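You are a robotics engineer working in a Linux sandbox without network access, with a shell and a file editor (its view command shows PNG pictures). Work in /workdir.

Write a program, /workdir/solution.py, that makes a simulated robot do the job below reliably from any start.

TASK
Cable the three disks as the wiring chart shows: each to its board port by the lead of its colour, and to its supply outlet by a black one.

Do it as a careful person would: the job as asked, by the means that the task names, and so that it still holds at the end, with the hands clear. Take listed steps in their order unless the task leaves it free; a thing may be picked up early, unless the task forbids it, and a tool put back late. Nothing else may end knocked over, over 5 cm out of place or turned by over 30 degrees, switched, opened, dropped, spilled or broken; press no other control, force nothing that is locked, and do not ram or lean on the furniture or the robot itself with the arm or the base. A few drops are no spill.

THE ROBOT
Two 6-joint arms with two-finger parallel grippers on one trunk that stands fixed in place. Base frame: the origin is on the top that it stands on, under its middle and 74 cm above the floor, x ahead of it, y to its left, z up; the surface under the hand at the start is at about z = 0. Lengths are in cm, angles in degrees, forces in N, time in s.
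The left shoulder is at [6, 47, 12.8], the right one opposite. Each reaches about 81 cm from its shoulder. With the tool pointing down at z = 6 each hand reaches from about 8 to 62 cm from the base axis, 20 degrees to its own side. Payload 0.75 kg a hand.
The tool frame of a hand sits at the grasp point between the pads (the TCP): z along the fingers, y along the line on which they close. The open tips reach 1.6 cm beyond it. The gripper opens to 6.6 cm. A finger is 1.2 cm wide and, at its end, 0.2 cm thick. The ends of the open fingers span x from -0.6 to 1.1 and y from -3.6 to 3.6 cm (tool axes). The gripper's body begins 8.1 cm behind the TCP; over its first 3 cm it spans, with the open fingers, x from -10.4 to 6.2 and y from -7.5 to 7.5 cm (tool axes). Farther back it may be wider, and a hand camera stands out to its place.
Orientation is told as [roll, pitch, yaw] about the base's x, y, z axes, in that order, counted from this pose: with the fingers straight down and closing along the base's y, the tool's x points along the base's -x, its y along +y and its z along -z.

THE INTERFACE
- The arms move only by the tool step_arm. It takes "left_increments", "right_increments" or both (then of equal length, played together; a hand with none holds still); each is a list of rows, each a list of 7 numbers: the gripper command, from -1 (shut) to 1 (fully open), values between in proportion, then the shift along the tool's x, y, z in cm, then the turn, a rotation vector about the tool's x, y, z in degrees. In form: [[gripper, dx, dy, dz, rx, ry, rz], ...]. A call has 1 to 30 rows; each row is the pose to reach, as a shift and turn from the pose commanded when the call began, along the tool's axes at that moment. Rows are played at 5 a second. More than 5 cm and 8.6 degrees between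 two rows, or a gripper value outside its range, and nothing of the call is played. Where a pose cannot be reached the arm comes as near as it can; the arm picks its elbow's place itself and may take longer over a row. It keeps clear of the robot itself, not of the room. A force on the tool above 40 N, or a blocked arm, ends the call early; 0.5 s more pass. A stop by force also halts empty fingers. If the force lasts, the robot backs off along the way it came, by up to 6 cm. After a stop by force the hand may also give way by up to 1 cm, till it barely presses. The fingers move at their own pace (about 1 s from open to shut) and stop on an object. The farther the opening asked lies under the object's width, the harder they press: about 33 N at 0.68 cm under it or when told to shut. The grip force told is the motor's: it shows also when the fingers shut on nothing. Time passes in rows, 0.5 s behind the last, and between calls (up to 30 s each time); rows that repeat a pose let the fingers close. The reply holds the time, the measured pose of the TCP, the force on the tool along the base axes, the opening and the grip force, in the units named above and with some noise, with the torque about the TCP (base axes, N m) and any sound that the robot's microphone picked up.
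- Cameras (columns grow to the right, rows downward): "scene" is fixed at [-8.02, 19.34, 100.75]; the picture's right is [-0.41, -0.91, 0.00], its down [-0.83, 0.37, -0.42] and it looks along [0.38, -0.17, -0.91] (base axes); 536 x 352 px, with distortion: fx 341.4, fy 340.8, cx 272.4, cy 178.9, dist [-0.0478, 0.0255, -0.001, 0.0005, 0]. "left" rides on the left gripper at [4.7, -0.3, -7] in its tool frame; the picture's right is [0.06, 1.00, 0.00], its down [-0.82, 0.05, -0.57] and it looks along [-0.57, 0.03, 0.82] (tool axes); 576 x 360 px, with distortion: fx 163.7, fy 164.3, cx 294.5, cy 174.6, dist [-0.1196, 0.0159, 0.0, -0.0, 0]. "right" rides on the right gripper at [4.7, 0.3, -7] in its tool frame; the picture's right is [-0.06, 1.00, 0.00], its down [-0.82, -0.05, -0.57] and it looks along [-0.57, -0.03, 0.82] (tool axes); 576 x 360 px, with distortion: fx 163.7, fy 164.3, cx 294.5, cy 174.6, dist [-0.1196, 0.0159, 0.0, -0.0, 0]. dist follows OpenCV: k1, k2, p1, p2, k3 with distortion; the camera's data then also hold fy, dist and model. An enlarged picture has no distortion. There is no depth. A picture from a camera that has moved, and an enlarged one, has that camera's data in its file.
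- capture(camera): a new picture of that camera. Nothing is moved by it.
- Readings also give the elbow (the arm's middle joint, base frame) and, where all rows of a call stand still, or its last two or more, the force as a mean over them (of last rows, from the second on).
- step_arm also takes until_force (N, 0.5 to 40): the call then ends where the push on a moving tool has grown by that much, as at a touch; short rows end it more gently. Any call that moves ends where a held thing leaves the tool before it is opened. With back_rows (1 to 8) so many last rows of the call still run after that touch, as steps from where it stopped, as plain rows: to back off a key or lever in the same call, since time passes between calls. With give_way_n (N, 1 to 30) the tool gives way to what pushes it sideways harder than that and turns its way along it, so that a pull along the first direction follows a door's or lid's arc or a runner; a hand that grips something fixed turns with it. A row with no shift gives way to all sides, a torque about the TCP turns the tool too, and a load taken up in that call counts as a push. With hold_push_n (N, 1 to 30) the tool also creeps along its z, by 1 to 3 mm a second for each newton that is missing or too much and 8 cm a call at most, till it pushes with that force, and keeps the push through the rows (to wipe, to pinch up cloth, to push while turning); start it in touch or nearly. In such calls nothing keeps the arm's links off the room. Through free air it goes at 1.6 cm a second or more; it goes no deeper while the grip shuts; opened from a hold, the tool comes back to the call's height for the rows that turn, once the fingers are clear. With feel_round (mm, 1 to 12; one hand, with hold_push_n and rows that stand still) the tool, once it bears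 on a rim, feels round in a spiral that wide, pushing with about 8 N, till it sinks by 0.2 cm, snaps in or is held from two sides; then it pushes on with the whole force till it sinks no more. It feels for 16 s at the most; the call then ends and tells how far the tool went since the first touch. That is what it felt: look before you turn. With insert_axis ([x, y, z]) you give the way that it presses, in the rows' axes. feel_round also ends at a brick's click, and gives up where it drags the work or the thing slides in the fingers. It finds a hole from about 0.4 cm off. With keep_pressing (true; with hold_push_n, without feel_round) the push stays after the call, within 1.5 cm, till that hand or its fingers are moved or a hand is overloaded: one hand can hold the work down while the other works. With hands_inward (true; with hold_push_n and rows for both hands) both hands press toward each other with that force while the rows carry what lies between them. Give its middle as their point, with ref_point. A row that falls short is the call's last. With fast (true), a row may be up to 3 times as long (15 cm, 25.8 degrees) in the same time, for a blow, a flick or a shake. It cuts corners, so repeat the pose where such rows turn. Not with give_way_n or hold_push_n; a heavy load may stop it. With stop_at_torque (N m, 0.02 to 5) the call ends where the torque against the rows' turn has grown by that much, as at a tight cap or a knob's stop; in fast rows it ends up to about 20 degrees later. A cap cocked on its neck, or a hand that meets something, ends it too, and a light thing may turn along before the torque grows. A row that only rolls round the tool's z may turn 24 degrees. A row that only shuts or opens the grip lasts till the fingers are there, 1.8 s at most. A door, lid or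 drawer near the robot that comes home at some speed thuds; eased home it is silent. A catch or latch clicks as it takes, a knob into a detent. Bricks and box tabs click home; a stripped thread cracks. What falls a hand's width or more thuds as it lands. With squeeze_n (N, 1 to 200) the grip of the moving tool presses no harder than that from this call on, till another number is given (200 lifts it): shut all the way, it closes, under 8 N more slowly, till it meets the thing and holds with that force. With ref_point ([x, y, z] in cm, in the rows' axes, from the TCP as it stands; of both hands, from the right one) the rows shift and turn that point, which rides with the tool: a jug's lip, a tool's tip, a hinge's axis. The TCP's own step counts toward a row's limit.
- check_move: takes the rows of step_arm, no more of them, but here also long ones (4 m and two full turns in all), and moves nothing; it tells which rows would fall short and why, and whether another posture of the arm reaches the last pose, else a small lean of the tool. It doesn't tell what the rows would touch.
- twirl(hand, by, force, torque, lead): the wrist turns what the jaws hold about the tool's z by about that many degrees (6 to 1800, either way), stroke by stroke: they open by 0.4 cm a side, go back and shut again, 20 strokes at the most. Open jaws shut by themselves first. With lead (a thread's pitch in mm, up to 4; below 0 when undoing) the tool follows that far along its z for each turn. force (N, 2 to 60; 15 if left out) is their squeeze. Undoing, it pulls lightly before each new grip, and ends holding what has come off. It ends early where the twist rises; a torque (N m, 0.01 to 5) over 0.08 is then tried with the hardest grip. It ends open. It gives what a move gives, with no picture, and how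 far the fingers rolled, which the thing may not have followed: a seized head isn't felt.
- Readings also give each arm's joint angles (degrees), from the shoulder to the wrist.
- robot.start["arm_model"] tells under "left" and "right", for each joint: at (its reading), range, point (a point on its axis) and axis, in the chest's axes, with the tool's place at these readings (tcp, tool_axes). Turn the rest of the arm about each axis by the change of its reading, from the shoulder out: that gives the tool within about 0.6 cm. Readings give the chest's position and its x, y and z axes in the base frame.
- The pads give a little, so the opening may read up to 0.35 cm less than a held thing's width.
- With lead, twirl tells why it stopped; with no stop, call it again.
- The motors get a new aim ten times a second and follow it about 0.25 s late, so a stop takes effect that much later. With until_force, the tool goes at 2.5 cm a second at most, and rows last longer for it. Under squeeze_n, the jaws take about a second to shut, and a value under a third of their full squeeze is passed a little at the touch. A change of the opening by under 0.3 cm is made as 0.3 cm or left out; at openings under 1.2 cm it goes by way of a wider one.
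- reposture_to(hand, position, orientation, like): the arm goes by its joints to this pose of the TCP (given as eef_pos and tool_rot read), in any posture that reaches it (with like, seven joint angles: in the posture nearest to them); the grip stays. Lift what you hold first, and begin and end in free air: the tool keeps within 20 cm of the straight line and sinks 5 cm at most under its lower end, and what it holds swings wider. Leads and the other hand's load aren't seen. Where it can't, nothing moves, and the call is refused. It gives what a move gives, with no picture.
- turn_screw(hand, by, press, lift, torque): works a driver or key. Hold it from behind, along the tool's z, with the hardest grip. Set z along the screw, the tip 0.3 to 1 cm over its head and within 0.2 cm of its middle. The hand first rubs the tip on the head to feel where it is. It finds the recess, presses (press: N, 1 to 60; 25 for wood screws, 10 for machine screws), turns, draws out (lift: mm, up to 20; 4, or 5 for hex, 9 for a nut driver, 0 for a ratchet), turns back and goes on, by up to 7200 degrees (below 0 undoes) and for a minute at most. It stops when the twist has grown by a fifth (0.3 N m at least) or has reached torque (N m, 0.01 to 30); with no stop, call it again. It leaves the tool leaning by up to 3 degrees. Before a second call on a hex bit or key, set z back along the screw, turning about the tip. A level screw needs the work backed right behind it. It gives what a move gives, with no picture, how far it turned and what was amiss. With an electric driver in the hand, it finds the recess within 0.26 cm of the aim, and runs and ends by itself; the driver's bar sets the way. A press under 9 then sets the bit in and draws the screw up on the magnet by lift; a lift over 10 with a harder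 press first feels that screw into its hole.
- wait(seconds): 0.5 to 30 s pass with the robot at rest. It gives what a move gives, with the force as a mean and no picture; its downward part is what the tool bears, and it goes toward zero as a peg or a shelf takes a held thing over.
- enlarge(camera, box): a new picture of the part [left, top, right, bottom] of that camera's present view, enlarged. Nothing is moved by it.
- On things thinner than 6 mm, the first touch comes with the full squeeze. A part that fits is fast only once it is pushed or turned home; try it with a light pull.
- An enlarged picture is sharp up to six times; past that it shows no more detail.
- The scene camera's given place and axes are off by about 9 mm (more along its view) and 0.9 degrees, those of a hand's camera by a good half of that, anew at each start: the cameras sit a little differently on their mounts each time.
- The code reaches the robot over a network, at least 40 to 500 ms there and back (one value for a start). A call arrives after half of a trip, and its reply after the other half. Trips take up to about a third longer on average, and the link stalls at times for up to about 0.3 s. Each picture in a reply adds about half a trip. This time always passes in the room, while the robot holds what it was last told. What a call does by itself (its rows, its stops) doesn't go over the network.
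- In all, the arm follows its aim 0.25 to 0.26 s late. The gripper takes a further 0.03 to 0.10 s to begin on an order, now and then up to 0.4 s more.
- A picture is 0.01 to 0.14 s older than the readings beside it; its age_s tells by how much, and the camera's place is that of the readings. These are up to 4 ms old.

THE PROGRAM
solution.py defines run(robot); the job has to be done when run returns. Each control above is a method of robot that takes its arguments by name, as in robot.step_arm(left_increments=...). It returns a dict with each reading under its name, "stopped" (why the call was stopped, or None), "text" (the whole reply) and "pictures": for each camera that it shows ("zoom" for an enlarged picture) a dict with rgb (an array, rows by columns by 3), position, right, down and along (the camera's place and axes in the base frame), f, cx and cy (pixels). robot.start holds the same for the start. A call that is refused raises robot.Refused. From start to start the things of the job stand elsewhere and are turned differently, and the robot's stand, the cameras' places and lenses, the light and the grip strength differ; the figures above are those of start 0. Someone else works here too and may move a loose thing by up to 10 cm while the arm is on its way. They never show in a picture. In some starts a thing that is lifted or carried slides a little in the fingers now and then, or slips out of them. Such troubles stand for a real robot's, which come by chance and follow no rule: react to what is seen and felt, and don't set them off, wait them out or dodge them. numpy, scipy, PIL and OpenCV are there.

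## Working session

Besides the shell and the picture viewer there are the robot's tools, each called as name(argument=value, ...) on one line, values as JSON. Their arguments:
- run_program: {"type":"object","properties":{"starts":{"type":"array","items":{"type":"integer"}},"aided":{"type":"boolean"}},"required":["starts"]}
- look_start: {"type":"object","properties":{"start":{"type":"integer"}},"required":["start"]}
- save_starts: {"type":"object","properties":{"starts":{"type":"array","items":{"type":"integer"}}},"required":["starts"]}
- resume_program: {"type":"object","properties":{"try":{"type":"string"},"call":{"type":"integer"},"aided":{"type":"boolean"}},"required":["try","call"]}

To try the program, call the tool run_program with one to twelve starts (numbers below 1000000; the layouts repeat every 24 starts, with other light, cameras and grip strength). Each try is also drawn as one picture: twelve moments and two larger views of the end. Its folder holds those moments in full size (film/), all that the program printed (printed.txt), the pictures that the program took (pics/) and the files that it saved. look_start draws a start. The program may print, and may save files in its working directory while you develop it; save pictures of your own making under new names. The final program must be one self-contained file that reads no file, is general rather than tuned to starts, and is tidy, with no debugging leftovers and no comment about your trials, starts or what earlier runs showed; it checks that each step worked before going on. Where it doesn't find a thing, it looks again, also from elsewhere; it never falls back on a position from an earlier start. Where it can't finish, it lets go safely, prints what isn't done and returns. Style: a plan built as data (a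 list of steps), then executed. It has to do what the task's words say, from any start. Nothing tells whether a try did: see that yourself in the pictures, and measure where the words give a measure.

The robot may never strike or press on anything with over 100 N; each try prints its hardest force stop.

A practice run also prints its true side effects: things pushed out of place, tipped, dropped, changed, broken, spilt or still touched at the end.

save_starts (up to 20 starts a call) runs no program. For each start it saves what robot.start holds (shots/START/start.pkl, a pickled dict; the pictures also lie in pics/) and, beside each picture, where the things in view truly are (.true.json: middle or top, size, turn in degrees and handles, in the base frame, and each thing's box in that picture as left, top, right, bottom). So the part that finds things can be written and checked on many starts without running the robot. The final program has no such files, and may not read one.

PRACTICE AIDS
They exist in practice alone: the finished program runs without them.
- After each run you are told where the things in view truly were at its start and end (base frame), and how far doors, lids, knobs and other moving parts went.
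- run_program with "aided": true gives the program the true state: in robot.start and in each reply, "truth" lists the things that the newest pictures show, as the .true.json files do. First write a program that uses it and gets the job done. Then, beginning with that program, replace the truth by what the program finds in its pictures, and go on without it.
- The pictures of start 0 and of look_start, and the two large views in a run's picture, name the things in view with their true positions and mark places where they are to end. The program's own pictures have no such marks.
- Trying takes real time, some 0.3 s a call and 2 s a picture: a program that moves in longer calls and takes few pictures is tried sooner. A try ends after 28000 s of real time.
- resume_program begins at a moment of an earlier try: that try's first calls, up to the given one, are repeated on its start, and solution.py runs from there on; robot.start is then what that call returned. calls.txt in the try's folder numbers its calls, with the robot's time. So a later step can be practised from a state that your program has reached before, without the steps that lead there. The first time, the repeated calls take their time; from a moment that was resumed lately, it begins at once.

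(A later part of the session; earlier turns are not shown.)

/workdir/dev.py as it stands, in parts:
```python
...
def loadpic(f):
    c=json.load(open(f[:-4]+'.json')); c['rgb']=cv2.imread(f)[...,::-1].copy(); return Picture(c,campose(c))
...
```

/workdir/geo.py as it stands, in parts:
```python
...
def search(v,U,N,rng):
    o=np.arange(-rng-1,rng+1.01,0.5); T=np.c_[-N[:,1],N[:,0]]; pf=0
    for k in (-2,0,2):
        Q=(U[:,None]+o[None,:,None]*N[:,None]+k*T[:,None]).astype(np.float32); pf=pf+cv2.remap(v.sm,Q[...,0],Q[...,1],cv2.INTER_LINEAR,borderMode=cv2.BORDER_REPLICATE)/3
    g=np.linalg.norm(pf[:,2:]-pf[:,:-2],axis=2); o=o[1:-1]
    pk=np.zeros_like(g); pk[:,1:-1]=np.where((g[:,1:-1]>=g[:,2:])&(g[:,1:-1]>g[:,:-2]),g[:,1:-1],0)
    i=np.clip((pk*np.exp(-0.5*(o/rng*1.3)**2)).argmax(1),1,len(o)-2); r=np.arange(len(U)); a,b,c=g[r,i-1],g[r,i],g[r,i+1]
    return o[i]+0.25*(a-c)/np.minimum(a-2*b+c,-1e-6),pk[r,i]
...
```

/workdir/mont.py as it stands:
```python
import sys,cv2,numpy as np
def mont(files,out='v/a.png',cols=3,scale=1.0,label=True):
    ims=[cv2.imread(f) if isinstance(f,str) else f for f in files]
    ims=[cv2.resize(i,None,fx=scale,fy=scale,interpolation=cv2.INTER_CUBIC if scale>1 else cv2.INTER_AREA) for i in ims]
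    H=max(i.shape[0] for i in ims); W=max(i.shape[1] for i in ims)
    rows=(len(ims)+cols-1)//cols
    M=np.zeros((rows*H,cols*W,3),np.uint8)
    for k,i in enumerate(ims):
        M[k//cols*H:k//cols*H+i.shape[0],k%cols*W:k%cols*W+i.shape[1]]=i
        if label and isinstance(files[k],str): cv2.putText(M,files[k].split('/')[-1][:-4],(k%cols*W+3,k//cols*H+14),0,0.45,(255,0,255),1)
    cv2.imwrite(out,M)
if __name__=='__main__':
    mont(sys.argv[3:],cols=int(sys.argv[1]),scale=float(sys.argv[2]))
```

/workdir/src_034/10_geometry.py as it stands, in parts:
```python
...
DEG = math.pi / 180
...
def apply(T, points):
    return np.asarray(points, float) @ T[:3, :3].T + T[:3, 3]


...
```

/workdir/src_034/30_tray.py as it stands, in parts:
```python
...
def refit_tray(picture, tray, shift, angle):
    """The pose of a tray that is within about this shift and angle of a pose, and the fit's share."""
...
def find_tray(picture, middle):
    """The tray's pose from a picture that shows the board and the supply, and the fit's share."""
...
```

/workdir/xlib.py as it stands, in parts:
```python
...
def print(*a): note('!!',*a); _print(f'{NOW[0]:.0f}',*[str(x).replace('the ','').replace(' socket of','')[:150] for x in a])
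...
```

```bash
cd /workdir && cat ps.py && cat nt.sh && python3 ps.py 034 | cut -c1-170 | head -170
```

```text
import re,glob,sys,numpy as np
def nums(s): return [float(x) for x in re.findall(r'-?\d+\.?\d*(?:e-?\d+)?',s)]
def pushes(run):
  out=[]
  for f in sorted(glob.glob(f'runs/{run}_start*/notes.txt'),key=lambda f:int(re.search(r'start(\d+)',f)[1])):
    n=int(re.search(r'start(\d+)',f)[1]); cur=None
    for l in open(f):
        h,_,s=l.partition(' ')
        if s.startswith('PLUG_IN'): name=s.split()[1][0]+' '+re.sub(r'the |socket of |board |supply ','',' '.join(s.split(' t=')[0].split()[2:-1]))
        elif s.startswith('hold'): hold=nums(s)
        elif s.startswith('socket'): sock=nums(s); pic=int(h.split('/')[2])
        elif s.startswith('spot'): cur=dict(n=n,t=int(h.split('/')[0]),name=name,hold=hold,sock=sock,spot=nums(s),err=[],push=[],snap=False,pic=pic); out.append(cur)
        elif s.startswith('err'): cur['err'].append(nums(s))
        elif s.startswith('push'): cur['push'].append(nums(s))
        elif s.startswith('heard: snap') and cur: cur['snap']=True
  return out
if __name__=='__main__':
  for c in pushes(sys.argv[1]):
    p=np.array(c['push'])
    if len(p): print(c['n'],c['t'],c['name'].replace('disk ','').replace('power','pw').replace('data','dt').replace('outlet','out'),'OK' if c['snap'] else 'XX',f"s{c['sock'][0]:.2f} e{len(c['err'])}",f"{p[0,1]+0:+.2f} {p[0,2]:+.2f} z",' '.join(f'{-z*100:.0f}' for z in p[:,3]))
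#!/bin/sh
# nt.sh DIR from to [pattern-to-drop]
awk -F/ -v a=$2 -v b=$3 '$1>=a && $1<=b' /workdir/runs/$1/notes.txt | grep -v -E "${4:-TRUTH|err |push }" | sed -E 's/ +/ /g; s/\[ /[/g; s/t=[0-9]+ real=[0-9]+ cpu=[0-9]+//; s/the //g' | cut -c1-${5:-150}
4 198 r dt 2 OK s0.90 e3 +0.02 -0.02 z 52 42 -2
4 229 l port 2 OK s0.74 e4 -0.05 -0.01 z 55 40 1
4 390 r dt 3 OK s0.93 e1 -0.05 -0.03 z 61 44 33 -1
4 425 l port 3 OK s0.67 e4 -0.02 -0.02 z 53 36 -3
4 580 r pw 3 OK s0.96 e4 -0.04 +0.00 z 63 47 36 -1
4 657 r out 3 OK s0.82 e2 -0.10 +0.00 z 48 43 28 -10
4 784 l pw 2 OK s0.88 e1 -0.04 +0.01 z 49 47 6
4 816 r out 2 OK s0.78 e4 -0.04 -0.04 z 51 27 -7
4 951 l pw 1 OK s0.82 e1 +0.00 -0.00 z 61 47 5
4 983 r out 1 OK s0.69 e3 -0.08 +0.01 z 57 40 29 -8
4 1137 l dt 1 OK s0.83 e4 -0.04 +0.02 z 61 43 5
4 1214 l port 1 OK s0.72 e3 +0.02 +0.03 z 56 38 2
6 198 r dt 2 OK s0.95 e4 -0.07 -0.00 z 55 37 -5
6 233 l port 2 OK s0.61 e4 -0.06 +0.02 z 44 32 -7
6 368 r dt 3 OK s0.95 e4 -0.05 +0.02 z 54 39 26 -7
6 407 l port 3 OK s0.65 e4 -0.09 +0.02 z 53 43 28 -11
6 581 r pw 3 OK s0.93 e4 +0.00 +0.03 z 58 45 31 -1
6 661 r out 3 OK s0.81 e4 +0.01 -0.00 z 50 31 23 -8
6 853 l pw 2 OK s0.87 e4 -0.08 +0.01 z 61 44 32 -5
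6 896 r out 2 OK s0.72 e4 +0.03 +0.04 z 45 28 -8
6 1053 l pw 1 OK s0.83 e2 -0.11 +0.00 z 53 35 29 -8
6 1090 r out 1 OK s0.66 e1 +0.03 -0.00 z 48 31 -9
7 358 r dt 2 OK s0.93 e4 -0.06 +0.02 z 58 6
7 397 l port 2 OK s0.62 e4 -0.09 +0.01 z 53 29 -9
7 561 r dt 3 OK s0.94 e4 -0.14 +0.05 z 49 28 -3
7 604 l port 3 OK s0.60 e2 -0.06 +0.00 z 63 30 28 -11
7 870 r pw 3 OK s0.93 e4 -0.11 +0.02 z 57 51 37 7
7 956 r out 3 OK s0.83 e4 -0.12 +0.01 z 43 29 -9
7 1137 r pw 2 OK s0.82 e4 -0.05 +0.02 z 53 37 32 -3
7 1220 r out 2 OK s0.78 e4 -0.06 +0.03 z 45 31 21 -14
7 1364 l pw 1 OK s0.87 e4 -0.13 -0.03 z 55 32 23 -9
7 1411 r out 1 OK s0.69 e1 -0.11 +0.05 z 44 25 -10
7 1569 l dt 1 OK s0.86 e2 -0.15 -0.00 z 57 4
7 1604 r port 1 OK s0.62 e3 -0.01 +0.04 z 56 30 -7
8 248 r dt 2 OK s0.92 e4 -0.03 +0.04 z 62 46 38 2
8 291 l port 2 OK s0.61 e4 -0.07 +0.01 z 56 40 25 -8
8 491 r dt 3 OK s0.95 e1 -0.01 +0.04 z 58 46 38 2
8 523 l port 3 OK s0.65 e4 -0.05 +0.01 z 49 31 -9
8 712 r pw 3 OK s0.94 e1 -0.01 +0.04 z 55 43 38 0
8 791 r out 3 OK s0.81 e4 -0.04 +0.02 z 39 33 -2
8 957 r pw 2 OK s0.85 e4 -0.05 +0.03 z 59 47 34 -0
8 1054 r out 2 OK s0.77 e4 -0.01 +0.03 z 49 39 26 -6
8 1298 l pw 1 XX s0.88 e4 -0.08 -0.05 z 66 66 66 67 62
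8 1320 l pw 1 OK s0.90 e4 -0.03 +0.03 z 62 47 5
8 1366 r out 1 OK s0.76 e2 -0.02 +0.07 z 53 0
8 1506 l dt 1 OK s0.85 e3 -0.14 +0.03 z 50 -2
8 1539 r port 1 OK s0.63 e4 +0.04 +0.06 z 55 37 29 -7
11 225 r dt 2 OK s0.90 e4 -0.06 -0.04 z 60 30 -2
11 262 l port 2 OK s0.62 e4 -0.03 -0.01 z 51 36 26 -4
11 426 r dt 3 OK s0.97 e3 -0.07 -0.05 z 48 -1
11 462 l port 3 OK s0.63 e2 -0.05 +0.01 z 46 28 -7
11 738 r pw 3 OK s0.93 e1 -0.09 -0.02 z 53 42 35 -3
11 817 r out 3 XX s0.78 e4 -0.07 +0.15 z 67 66 66 65 62
11 838 r out 3 OK s0.80 e2 -0.04 -0.04 z 49 35 32 28 10 -1
11 1072 l pw 2 OK s0.89 e2 -0.09 +0.00 z 58 42 33 -3
11 1115 r out 2 OK s0.74 e3 -0.09 +0.01 z 44 21 -8
11 1265 l pw 1 OK s0.88 e4 -0.12 +0.03 z 53 40 26 -3
11 1311 r out 1 OK s0.65 e2 -0.10 -0.02 z 52 42 19 1
11 1507 l dt 1 OK s0.92 e3 -0.07 +0.01 z 57 41 0
11 1590 l port 1 OK s0.67 e4 -0.01 +0.03 z 48 35 -3
13 187 r dt 2 OK s0.95 e4 -0.08 +0.02 z 64 48 38 3
13 227 l port 2 XX s0.63 e4 -0.09 -0.03 z 57 57 57 -99 -180 -181
13 692 r dt 3 OK s0.96 e2 -0.16 -0.01 z 50 35 0
13 718 l port 3 OK s0.64 e3 -0.10 -0.01 z 57 37 26 -15
13 855 r pw 3 OK s0.71 e4 +0.04 +0.02 z 93 68 50
13 934 r out 3 OK s0.78 e3 -0.10 +0.02 z 45 30 -6
13 1089 r pw 2 OK s0.87 e4 -0.10 -0.02 z 60 43 35 0
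13 1196 r out 2 OK s0.72 e4 -0.05 -0.01 z 46 24 -9
13 1343 l pw 1 OK s0.85 e4 -0.10 +0.00 z 59 44 35 -2
13 1387 r out 1 OK s0.69 e4 -0.07 +0.04 z 59 42 9
13 1514 l dt 1 OK s0.81 e4 -0.07 +0.00 z 56 43 -1
13 1547 r port 1 OK s0.66 e4 -0.04 -0.02 z 50 7
15 245 r dt 2 OK s0.94 e4 -0.05 +0.13 z 67 48 15 -3
15 282 l port 2 OK s0.72 e4 +0.04 -0.01 z 43 12 -7
15 460 r dt 3 OK s0.95 e4 -0.03 -0.00 z 53 37 -1
15 500 l port 3 OK s0.69 e4 +0.02 +0.01 z 45 18 -7
15 666 r pw 3 OK s0.93 e4 -0.10 -0.01 z 54 42 36 27 -5
15 752 r out 3 OK s0.77 e4 -0.05 -0.04 z 53 34 -0
15 897 l pw 2 OK s0.89 e4 -0.03 -0.00 z 56 37 35 -4
15 941 r out 2 OK s0.77 e4 -0.14 -0.03 z 50 28 -6
15 1125 l pw 1 OK s0.88 e4 +0.01 +0.02 z 50 45 36 0
15 1165 r out 1 OK s0.74 e4 +0.03 -0.04 z 54 37 1
15 1348 l dt 1 OK s0.91 e4 +0.02 -0.03 z 58 42 23 -1
15 1439 l port 1 OK s0.68 e2 +0.00 +0.00 z 40 35 24 -1
18 208 r dt 2 OK s0.89 e4 -0.03 +0.01 z 55 35 1
18 251 l port 2 OK s0.63 e2 -0.05 +0.02 z 47 11 -10
18 403 r dt 3 OK s0.95 e2 -0.02 +0.02 z 47 2
18 440 l port 3 OK s0.59 e4 -0.06 +0.02 z 48 36 19 -12
18 619 r pw 3 OK s0.94 e1 +0.01 -0.02 z 58 45 34 2
18 698 r out 3 OK s0.79 e2 -0.03 -0.02 z 49 30 -3
18 860 r pw 2 OK s0.81 e3 -0.02 -0.01 z 59 47 34 2
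18 946 r out 2 OK s0.73 e3 -0.02 +0.00 z 47 26 -10
18 1084 l pw 1 OK s0.86 e4 -0.05 +0.02 z 60 42 30 -6
18 1243 r out 1 OK s0.73 e4 -0.13 -0.05 z 52 27 21 -9
18 1430 l dt 1 OK s0.90 e3 -0.07 +0.04 z 55 34 25 -6
18 1473 r port 1 OK s0.60 e4 +0.01 +0.02 z 56 17 -3
19 198 r dt 2 OK s0.94 e4 -0.08 +0.03 z 54 4
19 230 l port 2 OK s0.67 e4 +0.03 -0.01 z 53 33 -7
19 388 r dt 3 OK s0.96 e4 -0.08 +0.02 z 58 40 1
19 431 l port 3 OK s0.69 e4 -0.02 -0.01 z 42 -7
19 590 r pw 3 OK s0.93 e2 -0.07 -0.01 z 59 54 40 2
19 665 r out 3 OK s0.80 e3 -0.12 +0.03 z 42 32 6 -5
19 828 r pw 2 OK s0.85 e4 -0.15 +0.02 z 56 43 36 3
19 908 r out 2 OK s0.75 e4 -0.05 +0.01 z 49 35 -6
19 1030 l pw 1 OK s0.84 e4 -0.04 +0.03 z 63 45 34 -1
19 1071 r out 1 OK s0.65 e4 +0.00 -0.00 z 51 12
19 1208 l dt 1 OK s0.93 e1 -0.04 -0.01 z 54 41 32 -2
19 1247 r port 1 OK s0.62 e4 +0.00 +0.02 z 54 37 31 -5
20 225 l dt 2 OK s0.92 e4 -0.11 -0.09 z 50 -2
20 260 r port 2 XX s0.62 e4 -0.15 -0.06 z 60 60 58 60 60 -50
20 628 r port 2 OK s0.62 e1 -0.06 -0.00 z 45 27 -6
20 757 r dt 3 OK s0.68 e3 -0.02 -0.01 z 77 43
20 787 l port 3 OK s0.66 e4 -0.01 -0.04 z 53 32 -8
20 954 r pw 3 XX s0.41 e4 -0.12 +0.06 z 79 79 79 79 78
20 973 r pw 3 OK s0.74 e4 -0.03 -0.02 z 89 80 47
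20 1054 r out 3 OK s0.72 e3 -0.10 +0.03 z 53 40 7
20 1209 l pw 2 OK s0.84 e2 -0.05 -0.00 z 64 44 9
20 1245 r out 2 OK s0.68 e1 -0.02 +0.02 z 44 37 23 -13
20 1391 l pw 1 OK s0.83 e3 -0.06 -0.05 z 59 38 35 -2
20 1550 r out 1 OK s0.66 e3 -0.08 -0.01 z 49 27 -5
20 1728 l dt 1 OK s0.87 e4 -0.05 -0.06 z 53 39 -0
20 1772 r port 1 OK s0.60 e4 -0.04 -0.02 z 47 22 -11
22 198 l dt 2 XX s0.90 e4 -0.06 -0.16 z 64 63 62 60 60
22 217 l dt 2 OK s0.90 e2 -0.06 -0.04 z 41 -2
22 249 r port 2 OK s0.62 e4 -0.04 +0.02 z 53 35 -5
22 398 r dt 3 OK s0.97 e3 -0.11 -0.04 z 48 37 4
22 430 l port 3 OK s0.64 e4 -0.06 -0.01 z 46 28 -12
22 600 r pw 3 OK s0.95 e3 -0.10 -0.01 z 52 42 30 -1
22 677 r out 3 OK s0.78 e1 -0.05 +0.02 z 42 31 -7
22 833 r pw 2 OK s0.92 e4 -0.04 +0.02 z 53 45 30 0
22 916 r out 2 OK s0.73 e4 -0.12 -0.02 z 43 33 26 -9
22 1059 l pw 1 OK s0.91 e2 -0.10 -0.03 z 59 58 56 -13
22 1204 r out 1 OK s0.67 e4 -0.06 +0.03 z 40 -1
22 1358 l dt 1 OK s0.78 e4 -0.10 +0.00 z 43 -0
22 1392 r port 1 OK s0.60 e1 +0.00 +0.01 z 46 -6
23 228 r dt 2 OK s0.87 e4 -0.01 +0.03 z 52 44 3
23 265 l port 2 OK s0.63 e2 -0.04 -0.00 z 44 34 -3
23 439 r dt 3 OK s0.93 e4 -0.03 -0.02 z 58 41 -0
23 567 l port 3 OK s0.64 e4 -0.08 +0.02 z 50 30 -6
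23 737 r pw 3 OK s0.92 e4 -0.04 +0.03 z 58 42 36 1
23 829 r out 3 OK s0.81 e4 +0.01 -0.01 z 51 37 1
23 970 l pw 2 OK s0.88 e4 -0.07 -0.01 z 53 42 4
23 1012 r out 2 OK s0.72 e4 +0.00 +0.01 z 52 38 -3
23 1172 l pw 1 OK s0.78 e4 -0.05 -0.01 z 62 52 37 1
23 1218 r out 1 OK s0.68 e4 +0.01 -0.01 z 51 32 -1
23 1384 l dt 1 XX s0.82 e4 -0.34 +0.03 z 87 67 68 68 61
23 1405 l dt 1 XX s0.83 e2 -0.23 -0.17 z 99 93 68 67 68 64
23 1424 l dt 1 XX s0.81 e4 -0.08 -0.12 z 89 70 71 72 67
23 1445 l dt 1 XX s0.83 e4 -0.23 +0.21 z 68 67 69 69 66
23 1466 l dt 1 XX s0.81 e4 -0.46 +0.24 z 78 68 69 69 69 67
23 1488 l dt 1 XX s0.81 e4 -0.44 +0.19 z 69 70 70 69 70 67
23 1510 l dt 1 XX s0.81 e2 -0.11 -0.18 z 86 68 69 71 70 69
23 1529 l dt 1 XX s0.84 e4 -0.17 -0.05 z 88 81 65 66 65 58
23 1551 l dt 1 XX s0.82 e4 -0.14 -0.36 z 95 89 79 80 74 89
23 1584 l dt 1 XX s0.82 e4 -0.30 +0.25 z 70 69 70 71 71
23 1605 l dt 1 XX s0.82 e4 -0.35 +0.28 z 70 71 72 72 68
23 1626 l dt 1 XX s0.81 e3 -0.36 +0.29 z 73 73 73 74 67
23 1645 l dt 1 XX s0.83 e4 -0.21 +0.27 z 71 71 71 70 70 64
23 1668 l dt 1 XX s0.81 e4 +0.02 -0.36 z 76 76 77 77 77 74
23 1690 l dt 1 XX s0.84 e3 -0.29 +0.22 z 72 72 72 72 64
23 1709 l dt 1 XX s0.82 e4 -0.57 +0.32 z 74 74 75 75 76 66
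23 1731 l dt 1 XX s0.81 e4 -0.33 +0.23 z 75 75 75 76 76 66
23 1753 l dt 1 XX s0.82 e4 -0.37 +0.36 z 68 68 69 69 69
23 2068 l dt 1 XX s0.85 e1 -0.29 +0.28 z 67 67 66 67 66
23 2082 l dt 1 XX s0.82 e1 -0.38 +0.26 z 74 75 75 76 76 70
```

```bash
cd /workdir && ./nt.sh 034_start6 1095 1420 | head -90; cat pv.py sp.py
```

```text
1099/491/118 heard: snap plug_in
1118/500/120 SCAN  [('redd', 0.77, 14.0, 12.0), ('redd', 0.77, 9.0, 13.0)]
1118/500/120 PICK left board port 1 120 
1122/502/121 close in 1.0 [-0.06 0.05 -0.14 -0.79 -0.24 0.15]
1124/504/122 close in 0.98 [-0.02 -0.01 -0.05 -0.02 -0.02 0.28]
1127/506/122 at grasp [0.1 -0.02 -0.05 0.32 0.32 0.26] [0.9 0.8 5.5]
1129/508/123 hold 1.48 0.97 [-0.02 -0. 0.04 0.23 -0.51 -0.27] [-0.11 -0. -2.17]
1156/519/123 HAND_OVER right board port 1 123 
1156/520/124 hold 1.48 0.67 [0.05 0. 0. 0.01 2.21 -0.02] [-0.08 -0.01 -2.18]
1172/523/125 hold 1.48 1.0 [0.18 -0.01 0.01 0.13 1.37 -0.34] [-0.05 0.01 -2.19]
1172/523/125 handing [10.34 1.6 39.85] [0.42 -0.88 -0.23] [92.33 8.43 121.96 -164.48 97.69 158.95]
1180/526/126 close in 0.42 [0.02 -0.79 -0.61 -0.62 -0.15 -0.14]
1182/528/127 close in 0.0 [0. 0. 0. 0. 0. 0.]
1184/530/127 at grasp [0.12 -0.02 0.03 -0.32 -0.01 -0.08] [-3.5 -11.2 -4.6]
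1186/531/127 against giver [0.04 -0.07 -0.01 0.31 -0.01 -0.23] 1.48
1190/534/128 hold 1.48 0.85 [1.24 0.04 -0.65 -0.05 50. 0.02] [-0.16 -0.04 -1.36]
1199/535/128 ASTRAY [('l', array([62., -6., 121., -95., 99., 99.]), array([1., 1., 0., -2., 0., 2.])), ('r', array([64., -8., 104., 97., 50., 81.]), a
1199/535/128 !! red lead from data socket of disk 1 to board port 1: stopped in row 30 (right hand): held thing left tool; commanded pose is now measu
1201/537/128 !! check_hold: right hand has no good hold of plug
1201/537/128 !! check_grip: right hand has no good hold of plug
1205/539/128 RESYNC left False [74. -4. 117. -94. 108. 96.] [0. 0. -0. -0. 0. 0.]
1217/544/128 RESYNC right False [54. -14. 104. 92. 59. 88.] [-0. -1. 0. 0. 0. -1.]
1239/552/130 !! heard: thud, thud scan
1258/560/134 SCAN  []
1258/560/134 !! red lead from data socket of disk 1 to board port 1: there is no way to fit it
1340/587/140 SCAN  [('redd', 0.74, 46.0, 26.0)]
1340/587/140 PICK left board port 1 140 
1356/591/141 close in 0.3 [0. -0.11 0.63 0.38 -0.01 -0.01]
1356/591/141 !! red lead from data socket of disk 1 to board port 1: plug isn't where it was
from dev import *
import os
# pv.py run start:id,id start:id ...   (id = LOG count as in notes, i.e. 1-based)
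ims=[]; K={'data':DATA,'wide':WIDE,'thick':THICK}; sc=float(os.environ.get("SC",0.7))
for a in sys.argv[2:]:
    n,ids=a.split(':'); o=pickle.load(open(f'runs/{sys.argv[1]}_start{n}/log.pkl','rb'))
    for i in map(int,ids.split(',')):
        e=o['log'][i-1]; e['data']['rgb']=cv2.imdecode(e['data']['png'],1); p=Picture(e['data'],e['camera'])
        items=([(K[e['kind']],inverse(p.camera)@e['place'])] if 'kind' in e else [])+([(TRAY,inverse(p.camera)@e['tray'])] if 'tray' in e else [])
        ims.append(lab(cv2.resize(overlay(p,items,1.0,0.6),None,fx=sc,fy=sc,interpolation=cv2.INTER_AREA),f"{n}:{i} {e['tag']} {e['side'][0]}"))
mont(ims,cols=int(os.environ.get("COLS",4)))
import cv2,glob,sys
from mont import mont
ims=[]
for a in sys.argv[2:]:
    n,ts=a.split(':'); fs=sorted(glob.glob(f'runs/{sys.argv[1]}_start{n}/snap_*.jpg'))
    for t in map(int,ts.split(',')):
        f=min(fs,key=lambda f:abs(int(f.split('snap_')[1][:4])-t))
        im=((cv2.imread(f)/255.)**0.6*255).astype('uint8'); cv2.putText(im,n+':'+f.split('snap_')[1][:-4],(3,14),0,0.5,(255,0,255),1); ims.append(im)
mont(ims,cols=3)
```

```bash
cd /workdir && grep -h -A14 HAND_OVER runs/034_start*/notes.txt | grep -E "HAND_OVER|against|at grasp|!!|handing" | sed -E 's/ +/ /g; s/\[ /[/g; s/t=[0-9]+ real=[0-9]+ cpu=[0-9]+//; s/the //g' | cut -c1-130 | awk '{ if ($2=="HAND_OVER") printf "\n%s %s %s%s%s", $1,$3,$4,$(NF-2),$(NF-1); else if ($2=="handing") printf " h%s,%s,%s n%s,%s,%s",$3,$4,$5,$6,$7,$8; else if ($2=="at") printf " g%s,%s,%s",$4,$5,$6; else if ($2=="against") printf " w%s",$NF; else printf " !!"}' | cut -c1-150
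```

```text
536/235/62 left supplyoutlet3 h[7.21,-0.81,38.45] n[-0.36,0.78,0.51] g[0.02,0.,0.07 w1.89 !!
592/254/67 left supplyoutlet3 h[6.95,-0.81,38.35] n[-0.35,0.74,0.57] g[0.11,0.09,0.04 w1.92 !!
642/272/72 left supplyoutlet3 h[6.92,-13.1,39.27] n[-0.42,0.89,-0.2 g[0.1,-0.,0.05 w1.5
759/323/86 right supplyoutlet3 h[19.15,-12.84,20.52] n[-0.35,0.73,0.59] g[0.05,0.01,-0.01 w1.47
1388/591/137 right boardport1 h[12.57,1.26,39.28] n[-0.76,-0.61,-0.23] g[-0.23,0.01,-0.01 w1.47
1536/651/152 left boardport1 h[19.5,1.13,26.83] n[-0.75,-0.64,0.18] g[0.07,0.01,-0.07 w1.47
256/129/40 right boardport2 h[29.64,-8.73,26.76] n[0.,-0.96,-0.28] g[-0.02,0.06,0.07 w2.04 !!
300/148/45 right boardport2 h[30.58,-2.56,26.63] n[-0.,-0.96,-0.27] g[-0.06,-0.,0.09 w2.01 !!
336/166/50 right boardport2 h[29.6,-7.82,26.37] n[-0.06,-0.95,-0.31] g[-0.37,-0.01,0.07 w0.0 !!
367/184/55 right boardport2 h[28.63,3.66,27.87] n[-0.75,-0.62,-0.23] g[-0.1,0.05,0.01 w2.65 !!
413/202/60 right boardport2 h[30.81,-2.42,26.63] n[-0.01,-0.96,-0.27] g[0.03,0.03,-0.02 w1.72 !!
450/220/65 right boardport2 h[29.19,4.19,21.14] n[-0.76,-0.64,0.11] g[0.03,-0.09,-0.05 w3.13 !!
497/238/70 right boardport2 h[33.76,9.03,21.53] n[-0.74,-0.62,-0.26] g[0.09,0.01,0.05 w1.84 !!
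540/256/75 right boardport2 h[30.95,-2.52,26.57] n[0.,-0.96,-0.27] g[-0.13,-0.,0.01 w2.28 !! !!
778/372/100 left supplyoutlet3 h[11.06,-3.51,37.87] n[-0.33,0.72,0.61] g[0.24,-0.02,0.17 w1.48
883/424/113 right supplyoutlet3 h[22.26,-11.44,26.76] n[-0.42,0.89,0.16] g[-0.2,0.02,-0.06 w1.48
1000/480/125 left supplyoutlet2 h[11.29,-3.65,37.86] n[-0.37,0.79,0.49] g[-0.21,0.2,0.36 w1.48
1120/534/138 right supplyoutlet2 h[28.29,-1.07,26.68] n[-0.76,0.62,0.19] g[0.1,0.03,0.02 w1.9 !!
1156/551/143 right supplyoutlet2 h[24.46,-0.79,26.24] n[-0.76,0.63,0.17] g[0.05,0.03,-0.04 w1.5
581/252/65 left supplyoutlet3 h[7.17,-10.69,39.41] n[-0.41,0.89,-0.2 g[-0.01,0.04,0.03 w1.49
700/306/78 right supplyoutlet3 h[18.93,-1.52,25.64] n[0.,0.82,0.57] g[0.15,-0.13,0.04 w1.49
1240/533/123 right boardport1 h[3.58,4.47,38. n],[-0.32,-0.69 !!
1255/542/126 right boardport1 h[3.67,4.51,37.97] n[-0.35,-0.75,0.56] g[0.2,0.15,-0.3 w1.49 !!
1381/602/140 left boardport1 h[20.27,6.87,25.99] n[-0.35,-0.73,0.58] g[0.04,-0.,-0. w1.49
524/228/58 left supplyoutlet3 h[11.85,9.92,37.81] n[-0.34,0.74,0.58] g[-0.04,0.06,0.01 w1.48
645/280/71 right supplyoutlet3 h[25.2,-6.56,26.58] n[-0.76,0.62,0.18] g[0.09,0.,-0.03 w1.48
771/337/84 left supplyoutlet2 h[12.32,-2.24,37.82] n[-0.36,0.77,0.53] g[0.02,0.07,0.04 w1.48
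892/390/97 right supplyoutlet2 h[27.61,3.95,25.96] n[0.,0.82,0.58] g[-0.32,0.01,-0.1 w1.48
1138/495/121 left supplyoutlet1 h[30.06,8.85,26.85] n[0.75,0.61,-0.26] g[-0.01,-0.01,-0.04 w1.47
1192/514/126 right supplyoutlet1 h[30.11,14.75,21.09] n[0.76,0.64,0.15] g[-0.02,-0.03,-0.09 w1.48
502/232/60 left supplyoutlet3 h[10.33,-0.69,37.81] n[-0.37,0.78,0.51] g[-0.04,0.06,-0.16 w1.5
616/284/73 right supplyoutlet3 h[25.6,-6.59,25.75] n[0.02,0.81,0.58] g[0.07,-0.05,0.06 w1.47
735/342/85 left supplyoutlet2 h[10.71,11.26,38.28] n[-0.37,0.79,0.49] g[0.03,0.07,0.03 w1.47
859/398/98 right supplyoutlet2 h[23.,4.19,26.89] n[-0.75,0.63,0.19] g[0.1,-0.09,-0.19 w1.47
290/136/43 left boardport2 h[19.55,-1.31,27.08] n[-0.41,0.87,-0.26] g[0.13,0.12,0.03 w1.27
336/153/48 right boardport2 h[15.19,-1.61,28.57] n[-0.02,0.07,1. g[0.02,0.45,-0.42 w0.19 !!
380/171/53 right boardport2 h[18.49,10.29,22.15] n[0.4,0.9,0.19] g[0.1,-0.02,-0.19 w2.86 !!
440/190/58 right boardport2 h[22.38,10.1,26.31] n[0.43,0.88,0.2 g[-0.04,0.06,-0.01 w2.33 !!
492/208/63 right boardport2 h[18.37,3.9,26.27] n[0.35,0.72,0.6 g[0.18,0.15,-0.03 w1.82 !!
542/226/68 right boardport2 h[19.99,-8.59,25.6 n],[-0.32,0.67 g[-0.01,-0.1,-0.07 w1.97 !!
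587/243/73 right boardport2 h[20.14,10.41,26.98] n[-0.42,0.87,0.25] g[-0.02,-0.02,-0. w1.49
863/370/100 left supplyoutlet3 h[4.08,11.56,38.02] n[-0.37,0.77,0.52] g[0.01,-0.01,0.11 w1.49
1005/439/115 right supplyoutlet3 h[18.82,-3.09,26.01] n[0.,0.82,0.58] g[0.02,0.04,-0.08 w1.49
1434/626/156 left supplyoutlet1 h[14.87,11.84,27.24] n[0.42,0.88,-0.23] g[0.14,-0.06,-0.04 w1.49
1497/644/161 right supplyoutlet1 h[18.7,11.95,21.98] n[0.41,0.9,0.14] g[0.12,0.1,-0.08 w1.49
507/238/60 left supplyoutlet3 h[4.6,-4.3,38.27] n[-0.35,0.74,0.57] g[-0.02,0.01,0.08 w1.48
629/292/73 right supplyoutlet3 h[20.84,-8.29,25.86] n[0.,0.81,0.58] g[0.04,-0.01,-0.06 w1.48
745/348/85 left supplyoutlet2 h[10.49,-9.96,39.84] n[-0.41,0.89,-0.18] g[0.01,0.03,-0. w1.49
864/402/98 right supplyoutlet2 h[16.33,1.79,26.76] n[-0.75,0.63,0.19] g[-0.04,-0.04,0.01 w1.48
1100/509/122 left supplyoutlet1 h[17.82,12.34,27. n],[0.,0.97 g[0.1,-0.02,0.04 w1.48
1152/528/127 right supplyoutlet1 h[21.66,7.83,20.86] n[0.62,0.53,0.58] g[0.01,-0.01,-0.03 w1.48
473/208/58 right boardport3 h[30.45,-22.36,25.49] n[0.38,-0.31,0.87] g[-0.2,0.03,0.04 w1.48
516/225/63 left boardport3 h[25.93,-15.98,21.33] n[0.61,-0.53,0.59] g[0.07,-0.,-0.02 w1.48
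647/284/76 left supplyoutlet3 h[11.22,-1.31,38.04] n[-0.36,0.76,0.54] g[0.13,-0.03,-0.14 w1.48
770/338/89 right supplyoutlet3 h[23.45,-3.,21.31] n[-0.35,0.74,0.57] g[0.08,0.05,0.02 w1.48
1291/560/133 right boardport1 h[16.42,13.34,38.63] n[-0.41,-0.9,0.16] g[-0.,-0.09,0.07 w1.48
1957/928/198 right boardport1 h[11.34,-10.8,34.43] n[-0.42,-0.88,-0.23] g[0.07,0.06,0.09 w1.48
503/232/61 left supplyoutlet3 h[15.9,-12.28,33.63] n[-0.74,0.63,0.22] g[-0.02,0.17,-0.02 w1.48
611/285/74 right supplyoutlet3 h[30.88,-0.55,25.66] n[0.01,0.82,0.57] g[0.02,0.01,-0.05 w1.48
1058/499/119 right boardport1 h[15.47,1.81,37.78] n[-0.35,-0.75,0.56] g[-0.03,-0.14,0.11 w1.48
1166/552/132 left boardport1 h[27.97,1.84,27. n],[-0.76,-0.62 g[0.18,-0.02,-0.02 w1.48
483/227/58 left supplyoutlet3 h[6.41,-0.93,37.71] n[-0.37,0.78,0.51] g[-0.11,0.02,0.03 w1.48
612/283/72 right supplyoutlet3 h[22.07,-0.52,26.07] n[0.,0.82,0.57] g[0.01,-0.09,0.09 w1.48
1156/519/123 right boardport1 h[10.34,1.6,39.85] n[0.42,-0.88,-0.23] g[0.12,-0.02,0.03 w1.48 !! !! !!
672/280/78 left supplyoutlet3 h[11.32,-5.64,38.29] n[-0.36,0.74,0.57] g[-0.09,0.07,0.38 w1.9 !!
723/298/83 left supplyoutlet3 h[11.43,-5.4,38. n],[-0.36,0.74 g[-0.05,0.06,0.36 w1.9 !!
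772/316/88 left supplyoutlet3 h[11.96,0.35,37.87] n[-0.36,0.74,0.57] g[-0.05,0.05,-0.06 w1.48
898/373/103 right supplyoutlet3 h[27.07,-10.87,25.76] n[-0.35,0.73,0.59] g[0.1,-0.02,0.03 w1.48
1030/431/115 left supplyoutlet2 h[12.7,12.57,37.87] n[-0.36,0.73,0.59] g[-0.04,-0.03,0.08 w1.48
1165/487/129 right supplyoutlet2 h[22.98,-6.01,20.85] n[0.,0.81,0.58] g[0.07,-0.19,0.12 w1.48
604/236/59 left supplyoutlet3 h[6.16,-1.36,38.04] n[-0.36,0.73,0.58] g[-0.06,0.01,0.09 w1.47
739/289/73 right supplyoutlet3 h[21.72,-7.12,25.56] n[-0.,0.84,0.54] g[0.07,0.,-0.02 w1.47
861/346/86 left supplyoutlet2 h[6.23,-1.73,37.86] n[-0.34,0.69,0.64] g[-0.08,0.05,0.19 w1.47
992/400/99 right supplyoutlet2 h[20.89,3.67,21.1 n],[0.34,0.73 g[-0.,-0.,-0. w1.47
```

```bash
cd /workdir && ls runs | sed 's/_start.*//' | uniq -c | awk '{printf "%s:%s ",$2,$1}'; echo; ls runs/034_start13 | grep -v snap_; ls runs/034_start13/pics | tail -5; grep -h " tray " runs/03*/notes.txt | grep -v '!!' | awk '{print ($3>=0.5)?"seen":"unseen", ($4>0.8)?"moved":"still"}' | sort | uniq -c; grep " tray " runs/03*/notes.txt | grep -v '!!' | awk '$3>=0.5 && $4>0.8'; cat dev.py | head -60; python3 -c "
import json;d=json.load(open('shots/0/pics/000_scene.true.json')) if 0 else None"; ls shots/0 shots/0/pics
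```

```text
004:1 005:1 006:1 007:1 008:1 009:1 011:1 012:3 013:1 014:1 015:3 016:1 017:10 018:1 019:1 020:1 021:1 022:2 023:2 024:4 025:8 026:1 027:1 029:12 030:12 031:2 032:2 033:2 034:12 
calls.txt
film
film.png
log.pkl
notes.txt
pics
printed.txt
solution.py
996_zoom.png
998_zoom.json
998_zoom.png
999_zoom.json
999_zoom.png
      1 seen moved
     42 seen still
    103 unseen moved
     21 unseen still
runs/034_start13/notes.txt:1620/772/196 tray 1.0 9.3
import glob,pickle,json,sys,time
exec(''.join(open(f).read() for f in sorted(glob.glob('/workdir/src/[0-9][0-9]_*.py'))))
from mont import mont
np.set_printoptions(precision=2,suppress=True,linewidth=200)
def campose(c): return pose(c['position'],Rotation.from_matrix(np.array([c['right'],c['down'],c['along']]).T).as_matrix())
def readpose(o,side): return pose(o[side+'_eef_pos'],Rotation.from_euler('xyz',o[side+'_tool_rot'],degrees=True).as_matrix()@np.diag([-1.,1,-1]))
def loadpic(f):
    c=json.load(open(f[:-4]+'.json')); c['rgb']=cv2.imread(f)[...,::-1].copy(); return Picture(c,campose(c))
def overlay(pic,items,k=1.0,gamma=0.6):
    im=cv2.resize(((pic.rgb[...,::-1]/255.)**gamma*255).astype(np.uint8),None,fx=k,fy=k,interpolation=cv2.INTER_CUBIC)
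    for j,(shape,place) in enumerate(items):
        for u,v in ((shape.marks(pic,place,3)[1]+0.5)*k-0.5).round().astype(int): im[v,u]=[(255,0,255),(255,255,0),(0,255,0)][j%3]
    return im
class FakeRobot:
    def __init__(s,n): s.start=pickle.load(open(f'/workdir/shots/{n%24}/start.pkl','rb'))
def load_survey(d,n):
    o=pickle.load(open(d+'/survey.pkl','rb')); body=Body(FakeRobot(n)); body.room.tray=o['tray']; pics=[]
    for a in body.arms:
        m=o['arms'][a.side]; a.offsets,a.bend,a.mount,a.given_mount=m['offsets'],m['bend'],m['mount'],m['given']
    for e in o['log']:
        a=getattr(body,e['side']); p=Picture(e['data'],a.truly(e['reading'],e['joints'])@a.mount); p.tag=e['tag']; p.side=e['side']; p.e=e
        p.covered=np.unpackbits(e['covered'])[:p.covered.size].reshape(p.covered.shape); pics.append(p)
    return o,body,pics
def covshow(im,p):
    k=im.shape[0]/p.covered.shape[0]; c,_=cv2.findContours(p.covered.copy(),cv2.RETR_LIST,cv2.CHAIN_APPROX_SIMPLE); cv2.drawContours(im,[(x*k).astype(np.int32) for x in c],-1,(255,255,0),1); return im
def load_log(d,n,name='log.pkl'):
    o=pickle.load(open(d+'/'+name,'rb')); body=Body(FakeRobot(n)); body.room.tray=o['tray']; pics=[]
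    for a in body.arms:
        m=o['arms'][a.side]; a.offsets,a.bend,a.mount,a.given_mount=m['offsets'],m['bend'],m['mount'],m['given']
    for e in o['log']:
        e['data'].setdefault('rgb',cv2.imdecode(e['data']['png'],1) if 'png' in e['data'] else None); p=Picture(e['data'],e['camera']); p.tag=e['tag']; p.side=e['side']; p.e=e
        p.covered=np.unpackbits(e['covered'])[:p.covered.size].reshape(p.covered.shape); pics.append(p)
    return o,body,pics
def lab(im,t): cv2.putText(im,str(t),(3,14),0,0.5,(255,0,255),1); return im
shots/0:
pics
start.pkl

shots/0/pics:
000_left.json
000_left.png
000_left.true.json
000_right.json
000_right.png
000_right.true.json
000_scene.json
000_scene.png
000_scene.true.json
```

```bash
cd /workdir && python3 -c "
import json
d=json.load(open('shots/0/pics/000_scene.true.json'))
for t in (d if isinstance(d,list) else d.get('things',d)): print(str(t)[:230])
" | head -12; grep -l '"scene"' runs/034_start13/pics/*.json | head -3; cat runs/034_start13/pics/998_zoom.json | tr -d ' \n' | cut -c1-400; ls runs/034_start13/pics | wc -l; grep -n scene runs/034_start13/calls.txt | head -3
```

```text
{'name': 'red data lead', 'centre': [11.9, 16.0, 0.2], 'corners': [[11.1, 8.3, 0.4], [15.8, 9.3, 0.4], [12.2, 22.2, 0.2], [9.0, 21.5, 0.2]], 'top_z': 0.5, 'box': [232, 241, 278, 280]}
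{'name': 'red data plug', 'centre': [11.5, 6.5, 0.4], 'size': [0.8, 1.6, 3.0], 'yaw': 102.0, 'tilt': 90, 'foot_top_z': [0.0, 0.9], 'box': [277, 246, 289, 256]}
{'name': 'red data plug', 'centre': [16.2, 7.5, 0.4], 'size': [0.8, 1.6, 3.0], 'yaw': 102.0, 'tilt': 90, 'foot_top_z': [0.0, 0.9], 'box': [268, 233, 279, 243]}
{'name': 'black power lead', 'centre': [15.4, -26.2, 0.3], 'corners': [[14.1, -32.3, 0.2], [17.4, -32.1, 0.2], [17.3, -18.6, 0.6], [12.5, -18.9, 0.4]], 'top_z': 0.6, 'box': [349, 185, 392, 214]}
{'name': 'black power plug', 'centre': [12.4, -17.1, 0.4], 'size': [0.8, 2.5, 3.0], 'yaw': -86.0, 'tilt': 90, 'foot_top_z': [0.0, 0.9], 'box': [346, 212, 359, 223]}
{'name': 'black power plug', 'centre': [17.2, -16.8, 0.6], 'size': [1.1, 1.6, 3.0], 'yaw': -86.0, 'tilt': 90, 'foot_top_z': [0.0, 1.1], 'box': [339, 200, 350, 208]}
{'name': 'yellow data lead', 'centre': [33.0, 27.6, 0.2], 'corners': [[32.9, 19.8, 0.4], [36.6, 32.8, 0.2], [33.5, 33.8, 0.2], [28.4, 21.4, 0.4]], 'top_z': 0.5, 'box': [170, 204, 215, 224]}
{'name': 'yellow data plug', 'centre': [27.8, 19.7, 0.4], 'size': [0.8, 1.6, 3.0], 'yaw': 71.0, 'tilt': 90, 'foot_top_z': [0.0, 0.9], 'box': [215, 216, 227, 223]}
{'name': 'yellow data plug', 'centre': [32.3, 18.1, 0.4], 'size': [0.8, 1.6, 3.0], 'yaw': 71.0, 'tilt': 90, 'foot_top_z': [0.0, 0.9], 'box': [215, 201, 227, 208]}
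{'name': 'black power lead', 'centre': [35.9, -38.6, 0.3], 'corners': [[36.9, -44.8, 0.2], [39.9, -43.4, 0.2], [35.1, -30.8, 0.6], [30.7, -32.8, 0.4]], 'top_z': 0.6, 'box': [355, 120, 387, 152]}
{'name': 'black power plug', 'centre': [30.0, -31.2, 0.4], 'size': [0.8, 2.5, 3.0], 'yaw': -66.0, 'tilt': 90, 'foot_top_z': [0.0, 0.9], 'box': [358, 150, 369, 161]}
{'name': 'black power plug', 'centre': [34.3, -29.2, 0.6], 'size': [1.1, 1.6, 3.0], 'yaw': -66.0, 'tilt': 90, 'foot_top_z': [0.0, 1.1], 'box': [347, 142, 356, 151]}
{"position":[28.63,-12.51,17.24],"right":[0.1814,0.9832,0.019],"down":[0.0592,-0.0303,0.9978],"along":[0.9816,-0.1799,-0.0637],"f":300.1,"cx":282.5,"cy":326.9,"age_s":0.052}
576
```

```bash
cd /workdir && python3 sp.py 034 23:1220,1400,1780 13:1400,1550,1700
```

```text
(no output)
```

View /workdir/v/a.png

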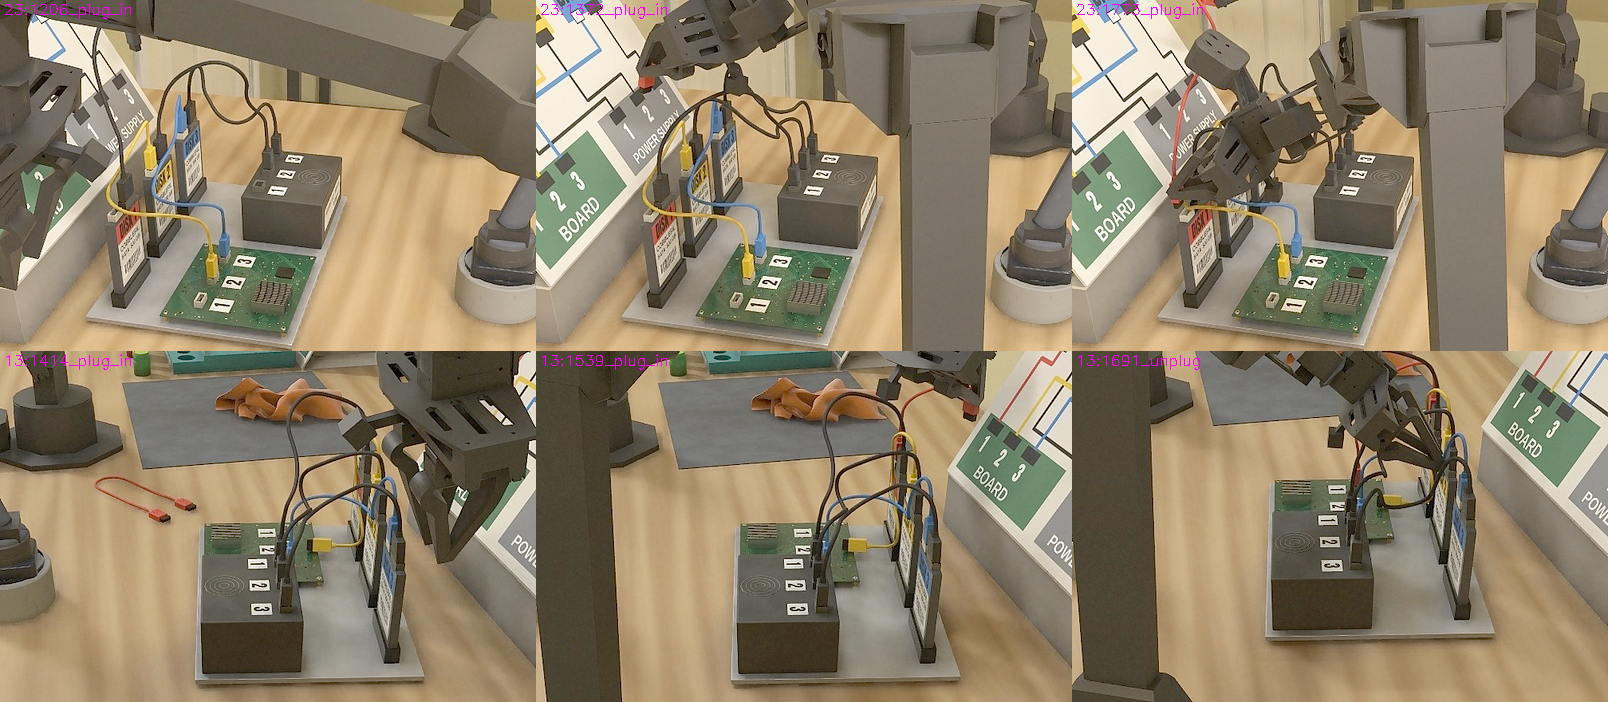

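```bash
cd /workdir && export OMP_NUM_THREADS=1 && cat > t40.py <<'E'
from dev import *
import re
for n in (4,6,7,8,11,13,15,18,19,20,22,23):
    d=f'runs/034_start{n}'; o=pickle.load(open(d+'/log.pkl','rb')); tray=o['layout'][0]
    fs=[f for f in sorted(glob.glob(d+'/pics/*_zoom.json'),key=lambda f:int(re.search(r'(\d+)_zoom',f)[1]))]
    pos=[tuple(json.load(open(f))['position']) for f in fs]; sc=max(set(pos),key=pos.count)
    fs=[f for f,p in zip(fs,pos) if p==sc]
    out=[];t0=time.time()
    for f in fs[::4][:9]:
        p=loadpic(f[:-5]+'.png')
        a=refit_tray(p,tray,1.0,DEG); b=find_tray(p,tray[:2,3]+(3,-4))
        sh=lambda T:np.linalg.norm(apply(T,(0,0,6))-apply(tray,(0,0,6)))
        out.append(f'{a[1]:.2f}/{sh(a[0]):.1f}|{b[1]:.2f}/{sh(b[0]):.1f}')
    print(n,np.round(sc),' '.join(out),round(time.time()-t0,1))
E
python3 t40.py
```

```text
4 [-15.  -5. 102.] 0.88/2.3|0.89/2.4 0.86/2.3|0.87/2.4 0.87/2.3|0.87/2.4 0.72/2.2|0.73/2.5 0.86/2.3|0.87/2.4 0.86/2.3|0.87/2.4 0.64/2.1|0.65/2.4 2.6
6 [-18.  51.  81.] 0.81/1.9|0.81/1.9 0.80/1.9|0.81/1.9 0.79/1.9|0.79/1.9 0.78/1.9|0.79/1.9 0.79/1.9|0.79/1.9 0.79/1.9|0.79/1.9 0.78/1.9|0.79/1.9 0.78/1.9|0.79/1.9 0.78/1.9|0.78/1.9 3.3
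7 [ -4.   0. 101.] 0.94/0.7|0.94/0.7 0.94/0.7|0.94/0.7 0.93/0.7|0.93/0.7 0.92/0.7|0.92/0.7 0.78/0.7|0.78/0.7 0.91/0.7|0.91/0.7 0.83/0.7|0.83/0.7 0.92/0.7|0.91/0.7 0.88/0.7|0.88/0.7 3.2
8 [  5. -89.  51.] 0.82/2.0|0.82/2.0 0.80/2.0|0.80/2.0 0.79/2.0|0.80/2.0 0.78/2.0|0.78/2.0 0.78/2.0|0.79/2.1 0.69/2.0|0.69/2.1 0.78/2.0|0.78/2.0 0.77/2.0|0.77/2.0 3.3
11 [-6. 77. 48.] 0.72/1.7|0.72/1.7 0.72/1.7|0.73/1.7 0.81/1.7|0.81/1.7 0.38/1.7|0.18/1.4 0.80/1.7|0.81/1.7 0.80/1.7|0.80/1.7 0.79/1.7|0.79/1.7 0.80/1.7|0.80/1.7 3.4
13 [ 10. -86.  54.] 0.91/1.3|0.91/1.3 0.75/1.3|0.75/1.2 0.84/1.3|0.84/1.3 0.90/1.3|0.90/1.3 0.80/1.3|0.81/1.2 0.84/1.3|0.84/1.3 0.88/1.3|0.88/1.3 0.86/1.3|0.86/1.2 0.84/1.2|0.84/1.2 3.9
15 [-32. -58.  54.] 0.85/0.9|0.86/0.9 0.86/0.9|0.86/0.9 0.85/0.9|0.85/0.9 0.84/0.9|0.85/0.9 0.79/1.2|0.79/1.2 0.77/1.2|0.77/1.2 0.81/0.9|0.81/0.9 0.81/0.9|0.80/0.9 3.5
18 [15. 83. 44.] 0.81/1.7|0.81/1.7 0.86/1.6|0.86/1.6 0.86/1.6|0.86/1.6 0.84/1.6|0.84/1.6 0.83/1.6|0.83/1.6 0.85/1.6|0.85/1.6 0.82/1.6|0.83/1.6 0.84/1.6|0.84/1.6 3.3
19 [-24. -54.  83.] 0.82/2.6|0.83/2.8 0.82/2.6|0.83/2.7 0.81/2.6|0.83/2.8 0.59/2.3|0.63/2.7 0.52/2.3|0.52/2.6 0.36/1.4|0.43/2.9 0.80/2.6|0.80/2.8 2.9
20 [-40.  66.  50.] 0.81/1.6|0.80/1.6 0.68/1.4|0.71/1.5 0.75/1.4|0.76/1.3 0.78/1.6|0.78/1.6 0.79/1.6|0.79/1.6 0.79/1.6|0.79/1.6 0.79/1.6|0.79/1.6 0.78/1.6|0.78/1.6 0.78/1.6|0.78/1.6 4.0
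22 [-33.  54.  44.] 0.86/1.1|0.86/1.1 0.85/1.1|0.85/1.1 0.84/1.1|0.84/1.1 0.83/1.1|0.83/1.1 0.77/1.0|0.78/1.1 0.84/1.1|0.84/1.1 0.83/1.1|0.83/1.1 0.82/1.1|0.83/1.2 3.5
23 [ 5. 81. 55.] 0.63/1.3|0.64/1.3 0.52/1.3|0.52/1.3 0.79/1.3|0.79/1.3 0.80/1.3|0.80/1.3 0.80/1.3|0.79/1.3 0.80/1.3|0.80/1.3 0.79/1.3|0.79/1.3 0.76/1.3|0.75/1.3 0.76/1.3|0.76/1.3 3.8
```

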